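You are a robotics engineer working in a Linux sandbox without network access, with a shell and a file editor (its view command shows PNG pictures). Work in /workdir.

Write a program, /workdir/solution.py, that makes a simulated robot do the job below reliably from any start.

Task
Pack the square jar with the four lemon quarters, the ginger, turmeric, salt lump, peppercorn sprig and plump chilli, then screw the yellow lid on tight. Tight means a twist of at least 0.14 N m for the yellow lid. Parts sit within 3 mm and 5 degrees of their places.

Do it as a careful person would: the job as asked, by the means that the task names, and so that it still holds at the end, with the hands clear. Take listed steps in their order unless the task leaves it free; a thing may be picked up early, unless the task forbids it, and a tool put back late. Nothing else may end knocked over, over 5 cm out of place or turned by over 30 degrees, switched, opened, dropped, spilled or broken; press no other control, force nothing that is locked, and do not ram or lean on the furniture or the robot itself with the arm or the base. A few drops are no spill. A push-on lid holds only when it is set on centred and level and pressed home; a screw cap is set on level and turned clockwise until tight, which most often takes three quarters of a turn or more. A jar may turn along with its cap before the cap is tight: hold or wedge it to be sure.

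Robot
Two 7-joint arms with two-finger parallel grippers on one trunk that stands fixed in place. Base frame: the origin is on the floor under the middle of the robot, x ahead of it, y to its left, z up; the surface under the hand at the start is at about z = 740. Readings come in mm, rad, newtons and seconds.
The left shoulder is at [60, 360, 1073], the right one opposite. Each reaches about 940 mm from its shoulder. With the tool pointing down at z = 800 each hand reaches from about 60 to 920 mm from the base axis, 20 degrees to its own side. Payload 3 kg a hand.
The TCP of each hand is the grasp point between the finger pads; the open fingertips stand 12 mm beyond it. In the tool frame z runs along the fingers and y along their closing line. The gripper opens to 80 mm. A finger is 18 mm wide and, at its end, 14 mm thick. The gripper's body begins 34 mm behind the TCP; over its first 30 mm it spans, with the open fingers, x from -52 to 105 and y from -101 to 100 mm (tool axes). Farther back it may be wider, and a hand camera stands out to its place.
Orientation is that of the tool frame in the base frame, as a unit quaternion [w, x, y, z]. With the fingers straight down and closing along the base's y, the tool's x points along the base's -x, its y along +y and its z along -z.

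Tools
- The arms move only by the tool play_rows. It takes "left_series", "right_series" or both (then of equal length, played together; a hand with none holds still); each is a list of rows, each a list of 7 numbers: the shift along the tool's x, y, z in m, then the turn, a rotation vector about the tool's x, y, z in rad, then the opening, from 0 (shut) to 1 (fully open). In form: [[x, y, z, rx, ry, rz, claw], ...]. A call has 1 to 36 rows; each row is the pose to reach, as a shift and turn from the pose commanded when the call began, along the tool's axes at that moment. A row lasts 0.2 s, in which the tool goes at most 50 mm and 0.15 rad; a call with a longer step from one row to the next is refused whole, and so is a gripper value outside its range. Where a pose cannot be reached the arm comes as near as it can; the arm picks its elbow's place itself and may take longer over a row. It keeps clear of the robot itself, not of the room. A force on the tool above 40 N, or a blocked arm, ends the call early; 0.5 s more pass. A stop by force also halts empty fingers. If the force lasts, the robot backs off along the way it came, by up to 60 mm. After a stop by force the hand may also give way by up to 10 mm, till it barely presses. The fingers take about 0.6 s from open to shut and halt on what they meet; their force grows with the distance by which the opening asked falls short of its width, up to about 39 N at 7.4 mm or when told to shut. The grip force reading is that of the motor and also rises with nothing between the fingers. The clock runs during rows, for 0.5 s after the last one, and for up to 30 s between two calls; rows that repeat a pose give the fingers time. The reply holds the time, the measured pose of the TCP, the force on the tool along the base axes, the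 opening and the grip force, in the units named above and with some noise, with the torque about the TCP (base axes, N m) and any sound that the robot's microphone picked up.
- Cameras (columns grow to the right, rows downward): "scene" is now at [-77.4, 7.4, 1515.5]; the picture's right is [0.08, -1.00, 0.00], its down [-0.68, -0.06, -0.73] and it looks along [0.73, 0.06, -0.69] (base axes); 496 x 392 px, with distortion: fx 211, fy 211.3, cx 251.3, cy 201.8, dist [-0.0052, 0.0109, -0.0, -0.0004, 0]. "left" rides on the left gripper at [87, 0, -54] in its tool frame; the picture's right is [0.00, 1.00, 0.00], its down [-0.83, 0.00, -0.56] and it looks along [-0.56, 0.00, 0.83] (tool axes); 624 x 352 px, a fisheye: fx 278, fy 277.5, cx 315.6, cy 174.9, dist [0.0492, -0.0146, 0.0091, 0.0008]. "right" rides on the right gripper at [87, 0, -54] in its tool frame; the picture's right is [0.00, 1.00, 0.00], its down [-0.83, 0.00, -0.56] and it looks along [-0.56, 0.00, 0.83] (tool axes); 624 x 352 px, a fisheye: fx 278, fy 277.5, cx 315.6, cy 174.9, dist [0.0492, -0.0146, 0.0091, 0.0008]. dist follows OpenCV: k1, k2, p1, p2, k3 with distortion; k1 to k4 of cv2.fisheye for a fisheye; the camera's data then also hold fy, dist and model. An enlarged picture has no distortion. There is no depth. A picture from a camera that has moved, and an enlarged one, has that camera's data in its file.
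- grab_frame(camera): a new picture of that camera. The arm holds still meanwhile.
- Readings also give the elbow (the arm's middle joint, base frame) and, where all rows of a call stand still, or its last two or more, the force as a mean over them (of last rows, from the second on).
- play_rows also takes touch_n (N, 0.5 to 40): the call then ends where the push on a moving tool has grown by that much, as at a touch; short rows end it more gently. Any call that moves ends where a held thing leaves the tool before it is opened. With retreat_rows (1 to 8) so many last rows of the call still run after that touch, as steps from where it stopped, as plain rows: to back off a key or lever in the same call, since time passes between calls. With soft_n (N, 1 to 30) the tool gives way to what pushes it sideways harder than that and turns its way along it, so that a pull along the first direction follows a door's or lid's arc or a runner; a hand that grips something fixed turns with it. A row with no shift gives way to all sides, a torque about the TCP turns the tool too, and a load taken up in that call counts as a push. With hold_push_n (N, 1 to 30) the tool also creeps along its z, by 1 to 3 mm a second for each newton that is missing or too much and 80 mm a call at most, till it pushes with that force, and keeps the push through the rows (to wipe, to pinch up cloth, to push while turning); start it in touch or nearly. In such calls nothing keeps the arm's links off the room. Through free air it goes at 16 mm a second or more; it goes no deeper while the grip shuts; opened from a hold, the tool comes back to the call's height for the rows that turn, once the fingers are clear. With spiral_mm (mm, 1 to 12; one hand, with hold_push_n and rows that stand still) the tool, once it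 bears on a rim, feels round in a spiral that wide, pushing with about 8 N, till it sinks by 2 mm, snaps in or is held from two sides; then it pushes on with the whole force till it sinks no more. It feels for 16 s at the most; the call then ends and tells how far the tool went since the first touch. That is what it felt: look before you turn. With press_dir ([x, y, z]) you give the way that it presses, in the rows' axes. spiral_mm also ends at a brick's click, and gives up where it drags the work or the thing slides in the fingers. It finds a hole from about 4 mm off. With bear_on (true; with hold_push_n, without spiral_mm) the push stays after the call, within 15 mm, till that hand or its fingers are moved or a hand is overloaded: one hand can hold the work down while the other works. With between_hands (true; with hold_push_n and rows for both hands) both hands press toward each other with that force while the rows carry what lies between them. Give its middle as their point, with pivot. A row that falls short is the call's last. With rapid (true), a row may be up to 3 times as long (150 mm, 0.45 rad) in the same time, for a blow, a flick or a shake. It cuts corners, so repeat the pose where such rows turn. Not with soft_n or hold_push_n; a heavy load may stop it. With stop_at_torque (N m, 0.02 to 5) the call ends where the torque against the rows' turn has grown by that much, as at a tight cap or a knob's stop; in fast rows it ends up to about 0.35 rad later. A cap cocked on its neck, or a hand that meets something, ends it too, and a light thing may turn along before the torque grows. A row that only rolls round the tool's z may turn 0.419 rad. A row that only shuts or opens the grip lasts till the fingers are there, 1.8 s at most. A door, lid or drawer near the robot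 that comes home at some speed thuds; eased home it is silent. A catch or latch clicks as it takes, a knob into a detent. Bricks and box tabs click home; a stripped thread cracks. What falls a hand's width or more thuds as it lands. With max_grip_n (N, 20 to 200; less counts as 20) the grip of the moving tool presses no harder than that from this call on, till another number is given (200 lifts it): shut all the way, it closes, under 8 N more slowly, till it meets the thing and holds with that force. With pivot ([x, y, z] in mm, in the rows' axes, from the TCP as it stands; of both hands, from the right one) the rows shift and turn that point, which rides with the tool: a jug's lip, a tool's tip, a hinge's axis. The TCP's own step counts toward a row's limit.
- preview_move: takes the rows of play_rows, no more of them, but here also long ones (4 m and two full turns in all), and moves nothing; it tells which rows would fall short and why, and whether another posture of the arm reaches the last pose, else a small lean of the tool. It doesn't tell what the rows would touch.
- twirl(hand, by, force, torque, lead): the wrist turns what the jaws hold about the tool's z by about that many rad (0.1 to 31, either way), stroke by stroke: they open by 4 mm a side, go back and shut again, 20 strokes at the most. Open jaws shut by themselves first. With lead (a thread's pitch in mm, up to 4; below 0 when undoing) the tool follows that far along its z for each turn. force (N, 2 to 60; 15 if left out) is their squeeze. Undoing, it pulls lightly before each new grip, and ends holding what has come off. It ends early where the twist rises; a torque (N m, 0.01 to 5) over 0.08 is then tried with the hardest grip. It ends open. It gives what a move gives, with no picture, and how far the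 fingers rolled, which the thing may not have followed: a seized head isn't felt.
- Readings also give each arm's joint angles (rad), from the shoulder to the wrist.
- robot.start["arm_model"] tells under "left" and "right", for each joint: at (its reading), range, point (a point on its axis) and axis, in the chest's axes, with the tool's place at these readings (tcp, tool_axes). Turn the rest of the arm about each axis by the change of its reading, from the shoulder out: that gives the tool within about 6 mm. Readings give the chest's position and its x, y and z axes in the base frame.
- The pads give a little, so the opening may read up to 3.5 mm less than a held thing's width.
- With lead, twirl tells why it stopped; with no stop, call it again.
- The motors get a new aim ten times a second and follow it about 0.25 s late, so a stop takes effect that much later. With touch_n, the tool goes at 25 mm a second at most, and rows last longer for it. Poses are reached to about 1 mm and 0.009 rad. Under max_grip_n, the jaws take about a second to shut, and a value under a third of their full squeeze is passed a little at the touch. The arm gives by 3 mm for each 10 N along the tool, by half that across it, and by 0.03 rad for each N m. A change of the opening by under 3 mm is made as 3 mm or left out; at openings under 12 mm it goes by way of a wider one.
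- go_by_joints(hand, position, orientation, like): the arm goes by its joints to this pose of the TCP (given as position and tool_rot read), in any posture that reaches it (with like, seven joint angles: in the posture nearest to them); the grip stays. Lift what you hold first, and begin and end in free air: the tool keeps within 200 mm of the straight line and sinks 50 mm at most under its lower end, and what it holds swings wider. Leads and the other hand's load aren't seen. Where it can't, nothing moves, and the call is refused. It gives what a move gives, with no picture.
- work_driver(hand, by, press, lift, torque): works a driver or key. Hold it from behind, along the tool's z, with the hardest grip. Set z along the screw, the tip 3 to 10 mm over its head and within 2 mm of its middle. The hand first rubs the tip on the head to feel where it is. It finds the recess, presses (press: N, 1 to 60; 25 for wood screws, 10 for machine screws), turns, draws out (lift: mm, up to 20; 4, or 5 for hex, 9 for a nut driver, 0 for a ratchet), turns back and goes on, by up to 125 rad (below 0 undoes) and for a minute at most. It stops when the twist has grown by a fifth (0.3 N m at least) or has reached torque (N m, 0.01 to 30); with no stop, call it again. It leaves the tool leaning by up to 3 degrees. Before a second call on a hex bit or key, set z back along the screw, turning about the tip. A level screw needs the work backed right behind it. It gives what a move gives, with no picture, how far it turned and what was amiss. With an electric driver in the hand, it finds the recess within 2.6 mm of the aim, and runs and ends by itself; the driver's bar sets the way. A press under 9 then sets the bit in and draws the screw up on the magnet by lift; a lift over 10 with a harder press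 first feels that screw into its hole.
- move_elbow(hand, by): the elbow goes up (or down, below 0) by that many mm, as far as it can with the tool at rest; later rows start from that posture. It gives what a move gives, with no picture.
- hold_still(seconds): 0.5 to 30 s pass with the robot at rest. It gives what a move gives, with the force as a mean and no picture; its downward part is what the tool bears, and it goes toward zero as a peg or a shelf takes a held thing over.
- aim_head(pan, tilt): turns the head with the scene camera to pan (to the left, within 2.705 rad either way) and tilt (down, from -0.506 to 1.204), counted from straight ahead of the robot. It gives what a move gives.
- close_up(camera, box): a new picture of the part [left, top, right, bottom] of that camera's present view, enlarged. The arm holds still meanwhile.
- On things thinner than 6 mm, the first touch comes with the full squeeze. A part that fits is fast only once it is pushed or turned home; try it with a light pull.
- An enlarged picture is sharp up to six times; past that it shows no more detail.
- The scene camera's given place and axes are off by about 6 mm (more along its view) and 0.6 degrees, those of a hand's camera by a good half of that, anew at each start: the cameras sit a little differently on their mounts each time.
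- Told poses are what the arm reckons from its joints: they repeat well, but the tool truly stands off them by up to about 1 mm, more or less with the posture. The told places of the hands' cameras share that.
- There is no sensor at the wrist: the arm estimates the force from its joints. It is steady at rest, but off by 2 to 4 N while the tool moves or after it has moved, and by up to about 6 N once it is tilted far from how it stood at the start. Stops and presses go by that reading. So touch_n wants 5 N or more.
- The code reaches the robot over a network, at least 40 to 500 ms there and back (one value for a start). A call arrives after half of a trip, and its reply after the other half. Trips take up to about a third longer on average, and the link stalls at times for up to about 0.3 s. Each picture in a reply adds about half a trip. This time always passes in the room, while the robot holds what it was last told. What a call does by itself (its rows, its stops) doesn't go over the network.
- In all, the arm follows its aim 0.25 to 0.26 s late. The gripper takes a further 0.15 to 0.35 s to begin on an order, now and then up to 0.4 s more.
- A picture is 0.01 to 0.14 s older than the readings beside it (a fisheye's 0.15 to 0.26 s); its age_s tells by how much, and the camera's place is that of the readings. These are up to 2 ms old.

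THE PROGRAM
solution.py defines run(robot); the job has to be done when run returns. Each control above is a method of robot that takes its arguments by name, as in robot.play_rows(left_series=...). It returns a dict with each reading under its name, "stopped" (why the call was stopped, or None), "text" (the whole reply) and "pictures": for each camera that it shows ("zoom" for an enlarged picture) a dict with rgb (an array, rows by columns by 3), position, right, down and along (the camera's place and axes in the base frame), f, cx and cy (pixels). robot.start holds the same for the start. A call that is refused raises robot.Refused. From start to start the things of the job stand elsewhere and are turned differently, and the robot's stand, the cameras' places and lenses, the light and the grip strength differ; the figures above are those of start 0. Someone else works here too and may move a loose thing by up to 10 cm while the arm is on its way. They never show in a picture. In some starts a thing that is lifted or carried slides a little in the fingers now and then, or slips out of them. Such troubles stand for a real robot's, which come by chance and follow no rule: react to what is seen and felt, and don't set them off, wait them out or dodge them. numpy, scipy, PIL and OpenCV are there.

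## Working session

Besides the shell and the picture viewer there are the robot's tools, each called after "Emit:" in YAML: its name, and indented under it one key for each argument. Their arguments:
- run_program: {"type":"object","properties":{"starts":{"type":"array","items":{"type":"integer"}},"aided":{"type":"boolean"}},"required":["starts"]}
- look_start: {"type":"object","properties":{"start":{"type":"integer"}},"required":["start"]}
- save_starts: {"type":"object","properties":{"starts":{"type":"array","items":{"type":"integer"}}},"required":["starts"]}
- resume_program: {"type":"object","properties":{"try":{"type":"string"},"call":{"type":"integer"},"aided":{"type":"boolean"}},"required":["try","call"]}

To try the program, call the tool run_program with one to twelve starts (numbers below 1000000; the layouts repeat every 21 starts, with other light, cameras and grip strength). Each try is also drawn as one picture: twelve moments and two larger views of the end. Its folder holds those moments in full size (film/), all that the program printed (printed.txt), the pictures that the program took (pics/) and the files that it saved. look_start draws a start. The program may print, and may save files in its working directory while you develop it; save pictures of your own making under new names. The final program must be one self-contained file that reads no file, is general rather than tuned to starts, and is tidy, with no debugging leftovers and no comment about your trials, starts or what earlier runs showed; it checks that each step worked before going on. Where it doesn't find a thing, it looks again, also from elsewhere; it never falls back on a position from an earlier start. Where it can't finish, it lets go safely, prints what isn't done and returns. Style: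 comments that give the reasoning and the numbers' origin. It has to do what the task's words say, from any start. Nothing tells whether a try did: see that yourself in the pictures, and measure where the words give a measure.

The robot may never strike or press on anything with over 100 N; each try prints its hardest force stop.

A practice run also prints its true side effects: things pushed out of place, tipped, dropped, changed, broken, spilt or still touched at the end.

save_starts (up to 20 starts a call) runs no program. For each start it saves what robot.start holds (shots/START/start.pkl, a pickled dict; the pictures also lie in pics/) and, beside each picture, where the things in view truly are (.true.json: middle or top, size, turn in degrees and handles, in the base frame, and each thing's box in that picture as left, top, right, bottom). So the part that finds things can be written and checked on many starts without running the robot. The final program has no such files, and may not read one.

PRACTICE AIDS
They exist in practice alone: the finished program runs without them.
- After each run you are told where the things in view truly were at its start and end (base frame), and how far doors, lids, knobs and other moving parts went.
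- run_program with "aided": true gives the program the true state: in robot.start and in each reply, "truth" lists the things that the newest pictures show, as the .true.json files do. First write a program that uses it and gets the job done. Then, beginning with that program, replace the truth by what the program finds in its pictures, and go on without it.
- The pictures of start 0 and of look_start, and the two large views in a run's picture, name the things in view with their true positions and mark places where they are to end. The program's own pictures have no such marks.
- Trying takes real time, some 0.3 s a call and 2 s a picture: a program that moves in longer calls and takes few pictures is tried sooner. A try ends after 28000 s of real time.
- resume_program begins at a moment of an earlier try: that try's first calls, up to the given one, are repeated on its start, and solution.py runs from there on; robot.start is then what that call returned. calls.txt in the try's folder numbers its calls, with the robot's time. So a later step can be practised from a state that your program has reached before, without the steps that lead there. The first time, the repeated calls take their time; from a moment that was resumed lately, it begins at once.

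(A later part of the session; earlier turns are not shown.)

```bash
cd /workdir; cat src/a_head.py src/b_vision.py
```

```text
"""Pack a square jar with nine pieces of fruit and spice and screw its lid on.

The pieces are as long as the jar's mouth is wide, so each is gripped with the hand
leaning one way and let go with it leaning the other: it enters end first. The hand
is 200 mm wide and the jar is taller than the fingers are long, so the jar is set
aside where it is in the way, and put back at the end. One hand holds the jar while
the other turns the lid. Lengths are in mm and angles in rad, in the base frame.
"""
from dataclasses import dataclass, field
from functools import cached_property

import cv2
import numpy as np
from scipy import ndimage, optimize
from scipy.spatial import cKDTree
from scipy.spatial.transform import Rotation

DEG = np.pi / 180
UP = np.array([0.0, 0.0, 1.0])
HANDS = ("left", "right")

# Sizes of the things, measured in pictures from the hand cameras.
TABLE = 740.0
BOARD_HALF, BOARD_THICK = np.array([110.0, 85.0]), 10.0
JAR_HEIGHT, JAR_HALF = 128.0, 29.0
JAR_CORNER = 37.0                    # from the axis to a rounded corner
MOUTH_RADIUS, RIM_RADIUS = 21.5, 25.0
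LID_RADIUS, LID_HEIGHT = 28.6, 16.0
PIECE_HEIGHT = 19.0                  # the tallest; the flattest is 15
SIZES = {"lemon": (45, 18), "ginger": (35, 20), "turmeric": (38, 15), "salt": (23, 22),
         "peppercorn": (45, 15), "chilli": (38, 16)}
WANTED = {"lemon": 4, "ginger": 1, "turmeric": 1, "salt": 1, "peppercorn": 1, "chilli": 1}

# The part of the table that is searched: all of it that an arm can reach.
AREA = (520.0, 1040.0, -220.0, 560.0)
# From this height the hand, and what it holds, passes over the jar even where a
# move by joints sags.
TRANSIT = TABLE + JAR_HEIGHT + 95


class Trouble(Exception):
    """A step went wrong; looking again and retrying may mend it."""


@dataclass
class Thing:
    """Something that lies or stands on the table."""
    name: str
    xy: np.ndarray
    floor: float = TABLE     # height of what it rests on
    angle: float = 0.0       # direction of its long axis, or of a side
    length: float = 0.0
    width: float = 0.0


@dataclass
class World:
    """What was last seen on the table."""
    jar: Thing = None
    lid: Thing = None        # while it lies on the table
    capped: bool = False     # the lid is on the jar
    pieces: list = field(default_factory=list)
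    boards: list = field(default_factory=list)

    @property
    def rim(self):
        return self.jar.floor + JAR_HEIGHT

    def board_gap(self, xy):
        """Distance to the nearest board's edge, below zero on a board."""
        gap = np.full(np.shape(xy)[:-1], 1e3)
        for board in self.boards:
            out = np.abs((xy - board.xy) @ turn2(board.angle)) - BOARD_HALF
            gap = np.minimum(gap, norm(np.maximum(out, 0)) + np.minimum(out.max(-1), 0))
        return gap

    def floor(self, xy, margin=0.0):
        return TABLE + BOARD_THICK * (self.board_gap(xy) < margin)

    def height(self, xy, margin, ignore=None):
        """Top of whatever, apart from the jar, lies within margin of these points."""
        top = self.floor(xy, margin)
        for thing in self.pieces + [self.lid]:
            if thing is None or thing is ignore:
                continue
            local = np.abs((xy - thing.xy) @ turn2(thing.angle))
            local[..., 0] = np.maximum(local[..., 0] - (thing.length - thing.width) / 2, 0)
            tall = LID_HEIGHT if thing is self.lid else PIECE_HEIGHT
            near = norm(local) < thing.width / 2 + margin
            top = np.where(near, np.maximum(top, thing.floor + tall), top)
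        return top


def norm(v):
    return np.linalg.norm(v, axis=-1)


def heading(angle):
    return np.stack([np.cos(angle), np.sin(angle)], -1)


def azimuth(v):
    return np.arctan2(v[..., 1], v[..., 0])


def turn2(angle):
    c, s = np.cos(angle), np.sin(angle)
    return np.array([[c, -s], [s, c]])


def wrap(angle, period=2 * np.pi):
    return (angle + period / 2) % period - period / 2


def at(xy, z):
    """Points in space from places on the table and heights."""
    xy, z = np.asarray(xy, float), np.asarray(z, float)[..., None]
    shape = np.broadcast_shapes(xy.shape[:-1], z.shape[:-1])
    return np.concatenate([np.broadcast_to(xy, shape + (2,)), np.broadcast_to(z, shape + (1,))], -1)


def tool_axes(facing, lean=0.0):
    """The tool's axes with its camera's side toward the direction `facing` and the
    fingers swung by `lean` from straight down toward that side (the camera rises)."""
    angles = np.stack(np.broadcast_arrays(facing, np.negative(lean)), -1)
    return Rotation.from_euler("ZY", angles).as_matrix() * [1, -1, -1]


def tip_drop(lean):
    """How far a fingertip's lowest corner is under the TCP (12 beyond it, 18 wide)."""
    return 12 * np.cos(lean) + 9 * np.abs(np.sin(lean))


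def combinations(*values):
    return [v.ravel() for v in np.meshgrid(*values, indexing="ij")]



# ---------------------------------------------------------------- seeing

# Each surface's colour is a streak from pale to deep in (log red/green, log green/blue),
# taken relative to the table's, as measured on pictures in many lights.
COLOURS = {
    "pale": ((-0.02, 0.0), (0.06, 0.02)),            # table and white board
    "wood": ((0.26, 0.06), (0.38, 0.23)),            # the floor too
    "lemon": ((0.11, 0.27), (0.22, 1.6)),
    "ginger": ((0.21, 0.26), (0.26, 0.35)),
    "turmeric": ((0.46, 0.45), (0.55, 0.75)),
    "salt": ((0.12, -0.03), (0.19, -0.01)),
    "peppercorn": ((-0.02, 0.27), (-0.12, 0.75)),
    "chilli": ((0.65, -0.03), (1.5, 0.22)),
    "lid": ((0.31, 0.6), (0.40, 1.4)),
}


class View:
    """A picture from a hand's camera, to be read at points in space."""

    def __init__(self, picture, tcp, tool, opening, loaded=False, mount=None, tilt=(0, 0, 0)):
        self.picture, self.tcp, self.tool, self.opening, self.loaded = picture, tcp, tool, opening, loaded
        tilt = Rotation.from_rotvec(tool @ tilt)
        self.axes = tilt.apply([picture[key] for key in ("right", "down", "along")])
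        self.position = picture["position"] if mount is None else tcp + tilt.apply(tool @ mount)
        # In logarithms a shadow shifts all three colours alike; 12 keeps the grain down.
        self.logs = np.log(picture["rgb"].astype(np.float32) + 12)
        self.grey = self.logs.mean(-1)

    def project(self, points):
        x, y, z = np.moveaxis((points - self.position) @ self.axes.T, -1, 0)
        camera, radius = self.picture, np.hypot(x, y) + 1e-9
        angle = np.arctan2(radius, z)
        scale = angle * np.polyval([*camera["dist"][::-1], 1], angle ** 2) / radius
        return np.stack([camera["cx"] + camera["f"] * x * scale, camera["cy"] + camera["fy"] * y * scale], -1)

    def sample(self, points, image):
        pixels = np.moveaxis(self.project(points), -1, 0)[::-1]
        layers = np.moveaxis(np.atleast_3d(image), -1, 0)
        values = np.stack([ndimage.map_coordinates(layer, pixels, order=1, mode="nearest") for layer in layers], -1)
        return values if image.ndim == 3 else values[..., 0]

    def shows(self, points):
        """Whether the points are in the lens's circle and not behind the fingers or their load."""
        pixels, size = self.project(points), np.array(self.grey.shape[::-1])
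        inside = ((pixels > 0) & (pixels < size - 1)).all(-1) & (norm(pixels - size / 2) < 0.49 * size[0])
        eye, ray = (self.position - self.tcp) @ self.tool, (points - self.position) @ self.tool
        ray /= np.maximum(-ray[..., :1], 1e-3)
        if self.loaded:
            return inside & (eye[2] + (eye[0] - 32) * ray[..., 2] > 18)
        between = np.abs(eye[1] + (eye[0] + 9) * ray[..., 1]) < self.opening / 2 - 1
        return inside & (between | (eye[2] + (eye[0] - 9) * ray[..., 2] > 12))

    def behind(self, points, xy, radius, top):
        """Whether the points are in or behind an upright cylinder."""
        ray = (self.position - points)[..., :2] * ((top - points[..., 2]) / (self.position[2] - points[..., 2]))[..., None]
        offset = xy - points[..., :2]
        along = np.clip((offset * ray).sum(-1) / ((ray ** 2).sum(-1) + 1e-9), 0, 1)
        return norm(offset - along[..., None] * ray) < radius

    @cached_property
    def tints(self):
        """The two colour ratios and the brightness, against the table's. The table is
        the greener half of what is bright but not overexposed."""
        tints = np.dstack([-np.diff(self.logs), self.logs.max(-1)])
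        points = at(grid(AREA, 8), TABLE)
        seen = self.sample(points[self.shows(points)], tints)
        seen = seen[seen[:, 2] < max(np.log(260), np.percentile(seen[:, 2], 30))]
        seen = seen[(seen[:, 2] > np.percentile(seen[:, 2], 90) - 0.5)]
        return tints - np.median(seen[seen[:, 0] <= np.median(seen[:, 0])], 0)

    @cached_property
    def kinds(self):
        """For each pixel, the number of the nearest of COLOURS."""
        gaps = []
        for pale, deep in np.array(list(COLOURS.values())):
            offset, streak = self.tints[..., :2] - pale, deep - pale
            gaps.append(norm(offset - np.clip(offset @ streak / (streak @ streak), 0, 1)[..., None] * streak))
        return np.argmin(gaps, 0)

    def mask(self, *names):
        return np.isin(self.kinds, [list(COLOURS).index(name) for name in names]).astype(np.float32)


def grid(box, step):
    return np.stack(np.meshgrid(np.arange(*box[:2], step), np.arange(*box[2:], step), indexing="ij"), -1)


def around(xy, half):
    return xy[0] - half, xy[0] + half, xy[1] - half, xy[1] + half


def polish(score, start, size):
    """The maximum of a score near the start, and its value."""
    simplex = start + np.vstack([np.zeros(len(start)), np.diag(np.broadcast_to(size, len(start)))])
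    found = optimize.minimize(lambda x: -score(x), start, method="Nelder-Mead",
                              options={"initial_simplex": simplex, "xatol": 0.02, "fatol": 1.0})
    return found.x, -found.fun


# The line along which a black pad meets its grey finger, from the pad's face (tool frame).
PAD = np.array([[8.7, 9.0, 9.5], [8.7, 9.0, -5.0], [-9.3, 9.0, -5.0]])


def find_mount(view):
    """Where a camera sits in the tool's frame, from where it sees its own fingers."""
    edge = np.vstack([np.linspace(a, b, 21)[2:-2] for a, b in zip(PAD, PAD[1:])]) + [0, view.opening / 2, 0]
    edge = np.vstack([edge, edge * [1, -1, 1]])
    outward = np.sign(edge) * [0, 1, 0]

    def contrast(shifts, reach):
        finger, pad = (view.sample(view.tcp + (edge - shifts[..., None, :] + side * outward) @ view.tool.T, view.grey)
                       for side in (reach, -reach))
        return np.minimum(finger - pad, 1.2).mean(-1)

    shifts = np.stack(combinations(*[np.arange(-14, 14.1)] * 3), -1)
    shift, _ = polish(lambda shift: contrast(shift, 0.4), shifts[contrast(shifts, 0.9).argmax()], 0.4)
    return view.tool.T @ (view.position - view.tcp) + shift


def find_tilt(views, points):
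    """How a camera is tilted about the TCP (tool frame), from the places that two views
    from opposite sides give for one point: the right tilt makes them agree."""
    axes = views[0].axes[:2] @ views[0].tool

    def gap(tilt):
        rays = [Rotation.from_rotvec(view.tool @ (tilt @ axes)).apply(p - view.tcp) for view, p in zip(views, points)]
        a, b = (view.tcp + ray * (p[2] - view.tcp[2]) / ray[2] for view, ray, p in zip(views, rays, points))
        return (a - b)[:2]

    return optimize.least_squares(gap, np.zeros(2)).x @ axes


RING = heading(np.arange(0, 360, 7.5) * DEG)


def fit_lid(view, xy, floor):
    """The lid's middle from its outline (the far half of its top, the near half of
    its foot), and the share of that outline that is there."""
    yellow = view.logs @ [1, 1, -2]

    def contrast(middle, reach):
        far = ((middle + LID_RADIUS * RING - view.position[:2]) * RING).sum(-1) > 0
        inner, outer = (view.sample(at(middle + (LID_RADIUS + side) * RING, floor + LID_HEIGHT * far), yellow)
                        for side in (-reach, reach))
        return np.clip(inner - outer, 0, 3)

    for reach in (4, 1.5):
        xy, _ = polish(lambda middle: contrast(middle, reach).mean(), xy, reach)
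    return xy, (contrast(xy, 2.5) > 0.4).mean()


def find_lid(view, box, floor):
    """The lid, if it rests at that height: a yellow disc of the right size."""
    cells = grid(box, 2)
    points = at(cells, floor + LID_HEIGHT / 2)
    yellow = view.sample(points, view.mask("lid", "lemon")) * view.shows(points)
    radius = norm(grid((-40, 41, -40, 41), 2))
    disc = (radius < 26) / (radius < 26).sum() - (radius > 36) / (radius > 36).sum()
    fit = cv2.filter2D(yellow, -1, disc, borderType=cv2.BORDER_CONSTANT)
    if fit.max() < 0.6:
        return None
    xy, share = fit_lid(view, cells[np.unravel_index(fit.argmax(), fit.shape)], floor)
    return Thing("lid", xy, floor, 0, 2 * LID_RADIUS, 2 * LID_RADIUS) if share > 0.6 else None


def rim_score(view, xy, rim, reach):
    """How well the jar's rim shows round these places. The glass is dark against the
    mouth on the near side, and stands out against what is behind on the far side."""
    xy = xy[..., None, :]
    toward = view.position[:2] - xy
    near = (toward * RING).sum(-1) / norm(toward)
    radius = np.where(near > -0.25, MOUTH_RADIUS, RIM_RADIUS)[..., None]
    inner, outer = (view.sample(at(xy + (radius + side) * RING, rim), view.grey) for side in (-reach, reach))
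    step = np.where(near > -0.25, inner - outer, np.abs(inner - outer))
    return np.tanh(step / 0.4).mean(-1) * view.shows(at(xy[..., 0, :], rim))


def find_rim(views, box, rim):
    """The middle of the jar's rim, and how well it shows."""
    def score(xy, reach):
        return np.mean([rim_score(view, xy, rim, reach) for view in views], 0)

    places = grid(box, 3).reshape(-1, 2)
    best = places[np.argsort(-score(places, 2))[:5]]
    return max((polish(lambda xy: score(xy, 1.2), xy, 1.5) for xy in best), key=lambda found: found[1])


def jar_angle(views, xy, floor):
    """The direction of the jar's sides: the one along which the lines in its foot run."""
    angles = np.arange(0, 360, 2) * DEG
    local = grid((17, 33, -15, 16), 1.0)
    points = at(xy + np.einsum("aij,rsj->arsi", np.array([turn2(a) for a in angles]), local), floor + 3)
    sharp = 0
    for view in views:
        facing = np.cos(angles - azimuth(view.position[:2] - xy))
        sharp += np.maximum(facing - 0.3, 0) * (np.diff(view.sample(points, view.grey).mean(-1)) ** 2).sum(-1)
    return angles[sharp.reshape(4, -1).sum(0).argmax()]


def find_boards(views, known):
    """The dark and the white board, each by the step in shade along its outline."""
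    cells = grid(AREA, 2)
    points = at(cells, TABLE + BOARD_THICK)
    weights = np.array([view.shows(points) / norm(view.position - points) ** 2 for view in views]) + 1e-12
    tints = np.average([view.sample(points, view.tints) for view in views], 0, np.stack([weights] * 3, -1))
    along = np.linspace(-0.85, 0.85, 8)
    edge = np.vstack([np.c_[np.full(8, side), along][:, ::order] for side in (-1, 1) for order in (-1, 1)])
    outward = np.where(np.abs(edge) == 1, edge, 0)
    boards = []
    for name, shade, full in (("dark board", -tints[..., 2], 0.5), ("white board", tints @ [4, 0, 1], 0.2)):
        def contrast(xy, angle, reach):
            inner, outer = ((xy[..., None, :] + (edge * BOARD_HALF + side * outward) @ turn2(angle).T - cells[0, 0]) / 2
                            for side in (-reach, reach))
            inner, outer = (ndimage.map_coordinates(shade, np.moveaxis(p, -1, 0), order=1, mode="nearest") for p in (inner, outer))
            return np.tanh((inner - outer) / full).mean(-1)

        starts = [(b.xy, b.angle) for b in known if b.name == name and contrast(b.xy, b.angle, 5) > 0.5]
        if not starts:
            places = cells[40:-40:4, 40:-40:4].reshape(-1, 2)
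            starts = [(places[contrast(places, angle, 7).argmax()], angle) for angle in np.arange(0, 180, 5) * DEG]
        xy, angle = max(starts, key=lambda start: contrast(*start, 7))
        found, score = polish(lambda x: contrast(x[:2], x[2] * DEG, 3), np.r_[xy, angle / DEG], 3)
        if score > 0.25:
            boards.append(Thing(name, found[:2], TABLE, found[2] * DEG))
    return boards


def find_pieces(view, box, world):
    """The pieces in the box, each with the share of it that may be hidden."""
    cells = grid(box, 1.0)
    points = at(cells, TABLE + 18)
    clear = view.shows(points) & ~view.behind(points, world.jar.xy, JAR_CORNER + 2, world.rim + 4)
    if world.lid:
        clear &= ~view.behind(points, world.lid.xy, LID_RADIUS + 3, TABLE + 19)
    shares = np.array([view.sample(points, view.mask(name)) for name in WANTED])
    # Salt is as bright as the table, and can be overexposed to white on the dark board.
    tints, salt = view.sample(points, view.tints), list(WANTED).index("salt")
    for board in world.boards:
        if board.name == "dark board":
            shares[salt] += view.sample(points, view.mask("pale")) * (World(boards=[board]).board_gap(cells) < -12)
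    shares[salt] *= tints[..., 2] > -0.6
    shares[0] += view.sample(points, view.mask("lid"))
    shares = ndimage.gaussian_filter(shares * clear, (0, 2, 2))
    found = []
    for number, name in enumerate(WANTED):
        labels, count = ndimage.label((shares.sum(0) > 0.5) & (shares.argmax(0) == number))
        for label in range(1, count + 1):
            blob = labels == label
            length, width = SIZES[name]
            if blob.sum() < 0.25 * length * width:
                continue
            # Seen at a slant, a piece seems to lie farther off and to be stretched that way.
            xy = cells[blob].mean(0)
            slant = (xy - view.position[:2]) / (view.position[2] - points[0, 0, 2])
            floor = float(world.floor(xy))
            spread, axes = np.linalg.eigh(np.cov(cells[blob].T) - 12 * np.outer(slant, slant))
            cut = (ndimage.binary_dilation(blob, iterations=3) & ~clear).any()
            piece = Thing(name, xy + slant * (points[0, 0, 2] - floor - 8), floor, azimuth(axes[:, 1]), length, width)
            piece.dbg = blob.sum(), np.sqrt(np.abs(spread)) * 4
            found.append((piece, cut))
    return found
```

```bash
cd /workdir; cat src/c_plan.py
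```

```text
# ---------------------------------------------------------------- reach and room

def box_points(x, y, z, step=12):
    ticks = [np.linspace(a, b, int(np.ceil((b - a) / step)) + 1) for a, b in (x, y, z)]
    points = np.stack(combinations(*ticks), -1)
    return points[((points == points.min(0)) | (points == points.max(0))).any(1)]


# The hand in its own frame, as the other hand's camera shows it: body, the box on
# its back, camera, the camera's bracket, and the wrist's last link with its handle.
HAND_POINTS = np.vstack([
    box_points((-21, 21), (-103, 103), (-107, -34), 15),
    box_points((-53, -28), (-16, 16), (-80, -42)),
    box_points((72, 108), (-15, 15), (-78, -47)),
    box_points((28, 72), (-5, 5), (-95, -72)),
    box_points((-44, 44), (-88, 60), (-165, -107), 30)])


def finger_points(opening):
    """The fingers' ends, 14 mm thick, and their knuckles, 25 mm thick."""
    one = np.vstack([box_points((-9, 9), (0, 14), (-7, 12), 9),
                     box_points((-10, 10), (14, 25), (-34, -22))]) + [0, opening / 2, 0]
    return np.vstack([one, one * [1, -1, 1]])


class Arm:
    """Kinematics of one arm, for many postures at once."""

    # Elbow up and half bent, wrist straight: far from every limit.
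    EASY = np.array([0.0, 0.7, 0.0, 1.5, 0.0, 0.7, -0.8])
    STRETCHED = 0.56    # the elbow is straight at 0.47; this leaves 1 mm of reach

    def __init__(self, name, reading):
        self.name, model = name, reading["arm_model"][name]
        chest, axes = np.array(reading["chest position"]), np.array(reading["chest axes"])
        self.zero = np.array(model["at"])
        self.low, self.high = np.array(model["range"]).T + [[0.04], [-0.04]]
        self.low[3] = self.STRETCHED
        self.points = np.array(model["point"]) @ axes + chest
        self.axes = np.array(model["axis"]) @ axes
        self.axes /= norm(self.axes)[:, None]
        self.cross = np.cross(np.eye(3), self.axes[:, None])
        self.tcp = np.array(model["tcp"]) @ axes + chest
        self.tool = (np.array(model["tool_axes"]) @ axes).T
        self.shoulder = self.points[0, :2]
        self.mirror = np.sign(self.axes[0, 2])

    def forward(self, q):
        """TCP, tool axes, and each joint's point and axis."""
        rot, shift = np.tile(np.eye(3), (len(q), 1, 1)), np.zeros((len(q), 3))
        points, axes = np.empty((2, len(q), 7, 3))
        for i, k in enumerate(self.cross):
            angle = (q[:, i] - self.zero[i])[:, None, None]
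            points[:, i], axes[:, i] = rot @ self.points[i] + shift, rot @ self.axes[i]
            rot = rot @ (np.eye(3) + np.sin(angle) * k + (1 - np.cos(angle)) * k @ k)
            shift = points[:, i] - rot @ self.points[i]
        return rot @ self.tcp + shift, rot @ self.tool, points, axes

    def solve(self, p, rot, q, steps):
        """Least joint motion toward the poses, which is how the robot follows rows.
        Gives the postures and what is left of the error (300 mm count as 1 rad)."""
        q, free = q.copy(), np.ones(q.shape)
        for _ in range(steps):
            here, tool, points, axes = self.forward(q)
            twist = Rotation.from_matrix(rot @ tool.transpose(0, 2, 1)).as_rotvec()
            error = np.hstack([(p - here) / 300, twist])
            jac = np.dstack([np.cross(axes, here[:, None] - points) / 300, axes]) * free[..., None]
            gram = jac.transpose(0, 2, 1) @ jac + 1e-3 * np.eye(6)
            step = (jac @ np.linalg.solve(gram, error[..., None]))[..., 0]
            q += step * np.minimum(1, 0.3 / (np.abs(step).max(1, keepdims=True) + 1e-9))
            free = np.where((q < self.low) | (q > self.high), 0.2, 1.0)
            q = np.clip(q, self.low, self.high)
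        return q, 300 * norm(error)

    def strain(self, q):
        """Grows near the joints' limits, at full stretch and with the elbow swung out."""
        room = np.minimum(q - self.low, self.high - q)
        return (np.maximum(1 - room / 0.35, 0) ** 2).sum(1) + 0.3 * q[:, 2] ** 2 + 0.1 * q[:, 4] ** 2

    def posture(self, p, rot):
        """An elbow-up posture for each pose and its strain (infinite out of reach)."""
        toward = azimuth(p[:, :2] - self.shoulder)
        sideways = (rot[:, :2, 2] * heading(toward + np.pi / 2)).sum(1)
        q = np.tile(self.EASY, (len(p), 1))
        q[:, 0] = self.mirror * toward
        # Fingers that point ahead at more than 70 degrees need the forearm rolled over.
        q[:, 4] = np.where(rot[:, 2, 2] > -np.cos(70 * DEG), np.copysign(2, self.mirror * sideways), 0)
        _, tool, _, axes = self.forward(q)
        rest = tool.transpose(0, 2, 1) @ rot
        roll = np.arctan2(rest[:, 1, 0] - rest[:, 0, 1], rest[:, 0, 0] + rest[:, 1, 1])
        q[:, 6] += roll * (axes[:, 6] * tool[:, :, 2]).sum(1)
        q, error = self.solve(p, rot, np.clip(q, self.low, self.high), 45)
        return q, np.where(error < 0.5, self.strain(q), np.inf)

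    def follow(self, p, rot, q, shift):
        """The postures after a straight shift of the tool, and whether it gets there."""
        good = np.ones(len(q), bool)
        for part in np.linspace(0, 1, 5)[1:]:
            q, error = self.solve(p + part * shift, rot, q, 8)
            good &= error < 1
        return q, good

    def link_points(self, q):
        """The undersides of the forearm and wrist: 60 mm round their axes, and the
        wrist's housing, which stands out 130 mm to one side."""
        _, tool, points, axes = self.forward(q)
        elbow, wrist = points[:, 3], points[:, 5]
        middles = [wrist, wrist + 70 * self.mirror * axes[:, 5], points[:, 6] - 100 * tool[:, :, 2],
                   0.8 * wrist + 0.2 * elbow, 0.6 * wrist + 0.4 * elbow]
        ring = heading(np.arange(8) * np.pi / 4)
        shell = np.vstack([at(60 * ring, 0), at(42 * ring, -42), [[0, 0, -60]]])
        return (np.stack(middles, 1)[:, :, None] + shell).reshape(len(q), -1, 3)


@dataclass
class Pose:
    """One way to place a hand, with the posture that it is approached in from above."""
    hand: str
    p: np.ndarray
    facing: float
    lean: float
    q: np.ndarray
    cost: float
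    low: np.ndarray      # where hand and arm are lower than the jar's top
    opening: float       # of the fingers on the way down

    @property
    def rot(self):
        return tool_axes(self.facing, self.lean)

    @property
    def above(self):
        return at(self.p[:2], TRANSIT)

    def clears(self, spots):
        """Whether the jar could stand at these places; 6 mm for errors of sight."""
        return cKDTree(self.low).query(spots)[0] > JAR_CORNER + 6 if len(self.low) else np.ones(len(spots), bool)


def place_hand(arm, world, p, facing, lean, cost, opening=0.0, target=None):
    """Of the given poses, those that the arm reaches from above without touching
    anything that lies on the table, the best first."""
    p, rot = np.broadcast_to(p, (len(facing), 3)), tool_axes(facing, lean)
    opening = np.broadcast_to(opening, len(facing))
    q, strain = arm.posture(p, rot)
    high, good = arm.follow(p, rot, q, (TRANSIT - p[:, 2:]) * UP)
    links, poses = arm.link_points(q), []
    for i in np.flatnonzero(good & np.isfinite(strain)):
        body = np.vstack([HAND_POINTS @ rot[i].T + p[i], links[i]])
        fingers = finger_points(opening[i]) @ rot[i].T + p[i]
        low = body[body[:, 2] < TABLE + BOARD_THICK + PIECE_HEIGHT + 3]
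        if ((low[:, 2] < world.height(low[:, :2], 6) + 3).any()
                or (fingers[:, 2] < world.height(fingers[:, :2], 2, ignore=target)).any()):
            continue
        points = np.vstack([body, fingers])
        low = points[points[:, 2] < world.rim + 4, :2]
        poses.append(Pose(arm.name, p[i], facing[i], lean[i], high[i], cost[i] + strain[i], low, opening[i]))
    return sorted(poses, key=lambda pose: pose.cost)


def piece_grips(arm, world, piece, askew=25 * DEG):
    """Grips across a piece's middle, fingertips 1.5 mm over what it lies on.

    Closing fingers square up a piece that is up to 25 degrees askew. The more the
    hand leans now, the more upright the piece can be let go; a lump fits any way."""
    lump = piece.length < 30
    steps = np.arange(-180, 180, 12) * DEG
    turn, lean = combinations(steps[lump | (np.abs(wrap(steps, np.pi)) <= askew)], np.array([10, 20, 30, 40]) * DEG)
    skew = np.abs(wrap(turn, np.pi))
    cost = (skew / (60 * DEG if lump else 18 * DEG)) ** 2 + ((lean - (15 if lump else 30) * DEG) / (15 * DEG)) ** 2
    opening = np.maximum(piece.width, piece.length * np.sin(skew) + piece.width * np.cos(skew) / 2) + 22
    p = at(piece.xy, piece.floor + 1.5 + tip_drop(lean))
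    cost += np.abs(piece.xy[1] - arm.shoulder[1]) / 300     # each arm keeps to its side if it can
    return place_hand(arm, world, p, piece.angle + turn, lean, cost, opening, piece)


def lid_grips(arm, world):
    """Grips across the lid, fingertips 2 mm over its lower edge; leaning only for reach."""
    facing, lean = combinations(np.arange(0, 360, 15) * DEG, np.array([0, 12, -12, 24, -24]) * DEG)
    p = at(world.lid.xy, world.lid.floor + 2 + tip_drop(lean))
    return place_hand(arm, world, p, facing, lean, np.abs(lean) / (6 * DEG), 2 * LID_RADIUS + 13, world.lid)


def neck_grips(arm, world, spot):
    """Grips on the jar's neck or lid from above, that reach the spot as well. The
    neck is 20 mm high; the fingertips stay 2 mm over the shoulder."""
    toward = azimuth(world.jar.xy - arm.shoulder)
    facing, lean = combinations(toward + np.array([150, 180, 210]) * DEG, np.array([0, -12, -24, -36]) * DEG)
    z = world.rim - 18 + tip_drop(lean)
    here, there = (place_hand(arm, world, at(xy, z), facing, lean, np.abs(lean) / (12 * DEG), 76)
                   for xy in (world.jar.xy, spot))
    return [pose for pose in here if (pose.facing, pose.lean) in [(p.facing, p.lean) for p in there]]


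def mouth_poses(arm, world, load):
    """Poses that hold a piece upright over the mouth, fingertips 4 mm over the rim."""
    turn, lean = combinations(np.arange(-45, 46, 15) * DEG, np.array([-20, -30, -40, -50]) * DEG)
    facing = azimuth(world.jar.xy - arm.shoulder) + np.pi + turn
    tilt = load.pose.lean - lean
    cost = (load.thing.length * np.cos(tilt) / 10) ** 2 + (turn / (45 * DEG)) ** 2 + (lean / (50 * DEG)) ** 2
    p = at(world.jar.xy - (tool_axes(facing, lean) @ load.aim)[:, :2], world.rim + 4 + tip_drop(lean))
    return place_hand(arm, world, p, facing, lean, cost)


def lid_on_poses(arm, world, load):
    """Poses in which the lid rests on the thread, 9 mm down over the neck."""
    facing = np.arange(0, 360, 30) * DEG
    lean = np.full(len(facing), load.pose.lean)
    p = at(world.jar.xy, world.rim - 9) - tool_axes(facing, lean) @ load.aim
    return place_hand(arm, world, p, facing, lean, np.abs(wrap(facing - load.pose.facing)), load.pose.opening)


BACK_OFF = 45.0     # from holding the jar to having the fingertips 15 mm clear of it


def side_grip(spots, floor, facing):
    """The holding hand lies almost level, so that the lid and the other hand stay free
    above it. 68 mm up, its back clears a board; 13 mm short of the jar's axis, its
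    camera clears the turning hand."""
    return at(spots - 13 * heading(facing), floor + 68), 87 * DEG


def holding_poses(arm, world):
    """Poses square to a side of the jar and BACK_OFF short of holding it."""
    facing = wrap(world.jar.angle + np.arange(4) * np.pi / 2)
    p, lean = side_grip(world.jar.xy, world.jar.floor, facing)
    poses = place_hand(arm, world, p - at(BACK_OFF * heading(facing), 0), facing, np.full(4, lean),
                       np.abs(facing - np.pi / 2), 80)
    return [pose for pose in poses
            if arm.follow(pose.above[None], pose.rot[None], pose.q[None], p[facing == pose.facing] - pose.above)[1][0]]


def reaches(arm, p, facing, lean):
    """Whether the arm reaches these poses, and 15 mm to spare."""
    p = p + 15 * at(heading(azimuth(p[:, :2] - arm.shoulder)), 0)
    return arm.posture(p, tool_axes(np.broadcast_to(facing, len(p)), lean))[1] < 2


def choose_step(arms, world, things):
    """How to pick up the first of these things: a grip, and a new spot for the jar if
    it is in the way or out of reach. That spot serves as many of the others, in their
    order, as any does, and is near and over clear table if it can be."""
    spots = np.stack(combinations(np.arange(600.0, 880, 12), np.arange(-60.0, 400, 12)), -1)
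    spots = np.vstack([world.jar.xy, spots[world.height(spots, JAR_CORNER + 8) == TABLE]])
    toward = {name: azimuth(spots - arm.shoulder) for name, arm in arms.items()}
    fills = {name: reaches(arm, at(spots, world.rim + 20), toward[name] + np.pi, -50 * DEG) for name, arm in arms.items()}
    caps = reaches(arms["left"], at(spots, world.rim), toward["left"] + np.pi, 0)
    sides = wrap(world.jar.angle + np.arange(4) * np.pi / 2)
    caps &= np.any([reaches(arms["right"], side_grip(spots, TABLE, side)[0], side, 87 * DEG) for side in sides], 0)

    served, going = np.zeros(len(spots)), np.ones(len(spots), bool)
    for thing in things:
        if thing is world.lid:
            options = [(pose, caps) for pose in lid_grips(arms["left"], world)]
        else:
            options = [(pose, fills[name]) for name, arm in arms.items() for pose in piece_grips(arm, world, thing)]
        options = [(pose, usable & pose.clears(spots)) for pose, usable in options]
        if thing is things[0]:
            grips = [pose for pose, free in options if free[0]]
            if grips:
                return min(grips, key=lambda pose: pose.cost), None
        going &= np.any([free for _, free in options] + [np.zeros_like(going)], 0)
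        served += going
    bumps = path_height(world, spots) - TABLE
    order = np.argsort(norm(spots - spots[0]) + 10 * bumps - 200 * served)
    for i in order[served[order] > 0][:20]:
        if any(neck_grips(arm, world, spots[i]) for arm in arms.values()):
            return None, spots[i]
    return None, None


def path_height(world, spots):
    """The highest thing that the jar passes over on its way to each spot."""
    path = np.linspace(np.broadcast_to(world.jar.xy, np.shape(spots)), spots, 20)
    return world.height(path, JAR_HALF + 3).max(0)
```

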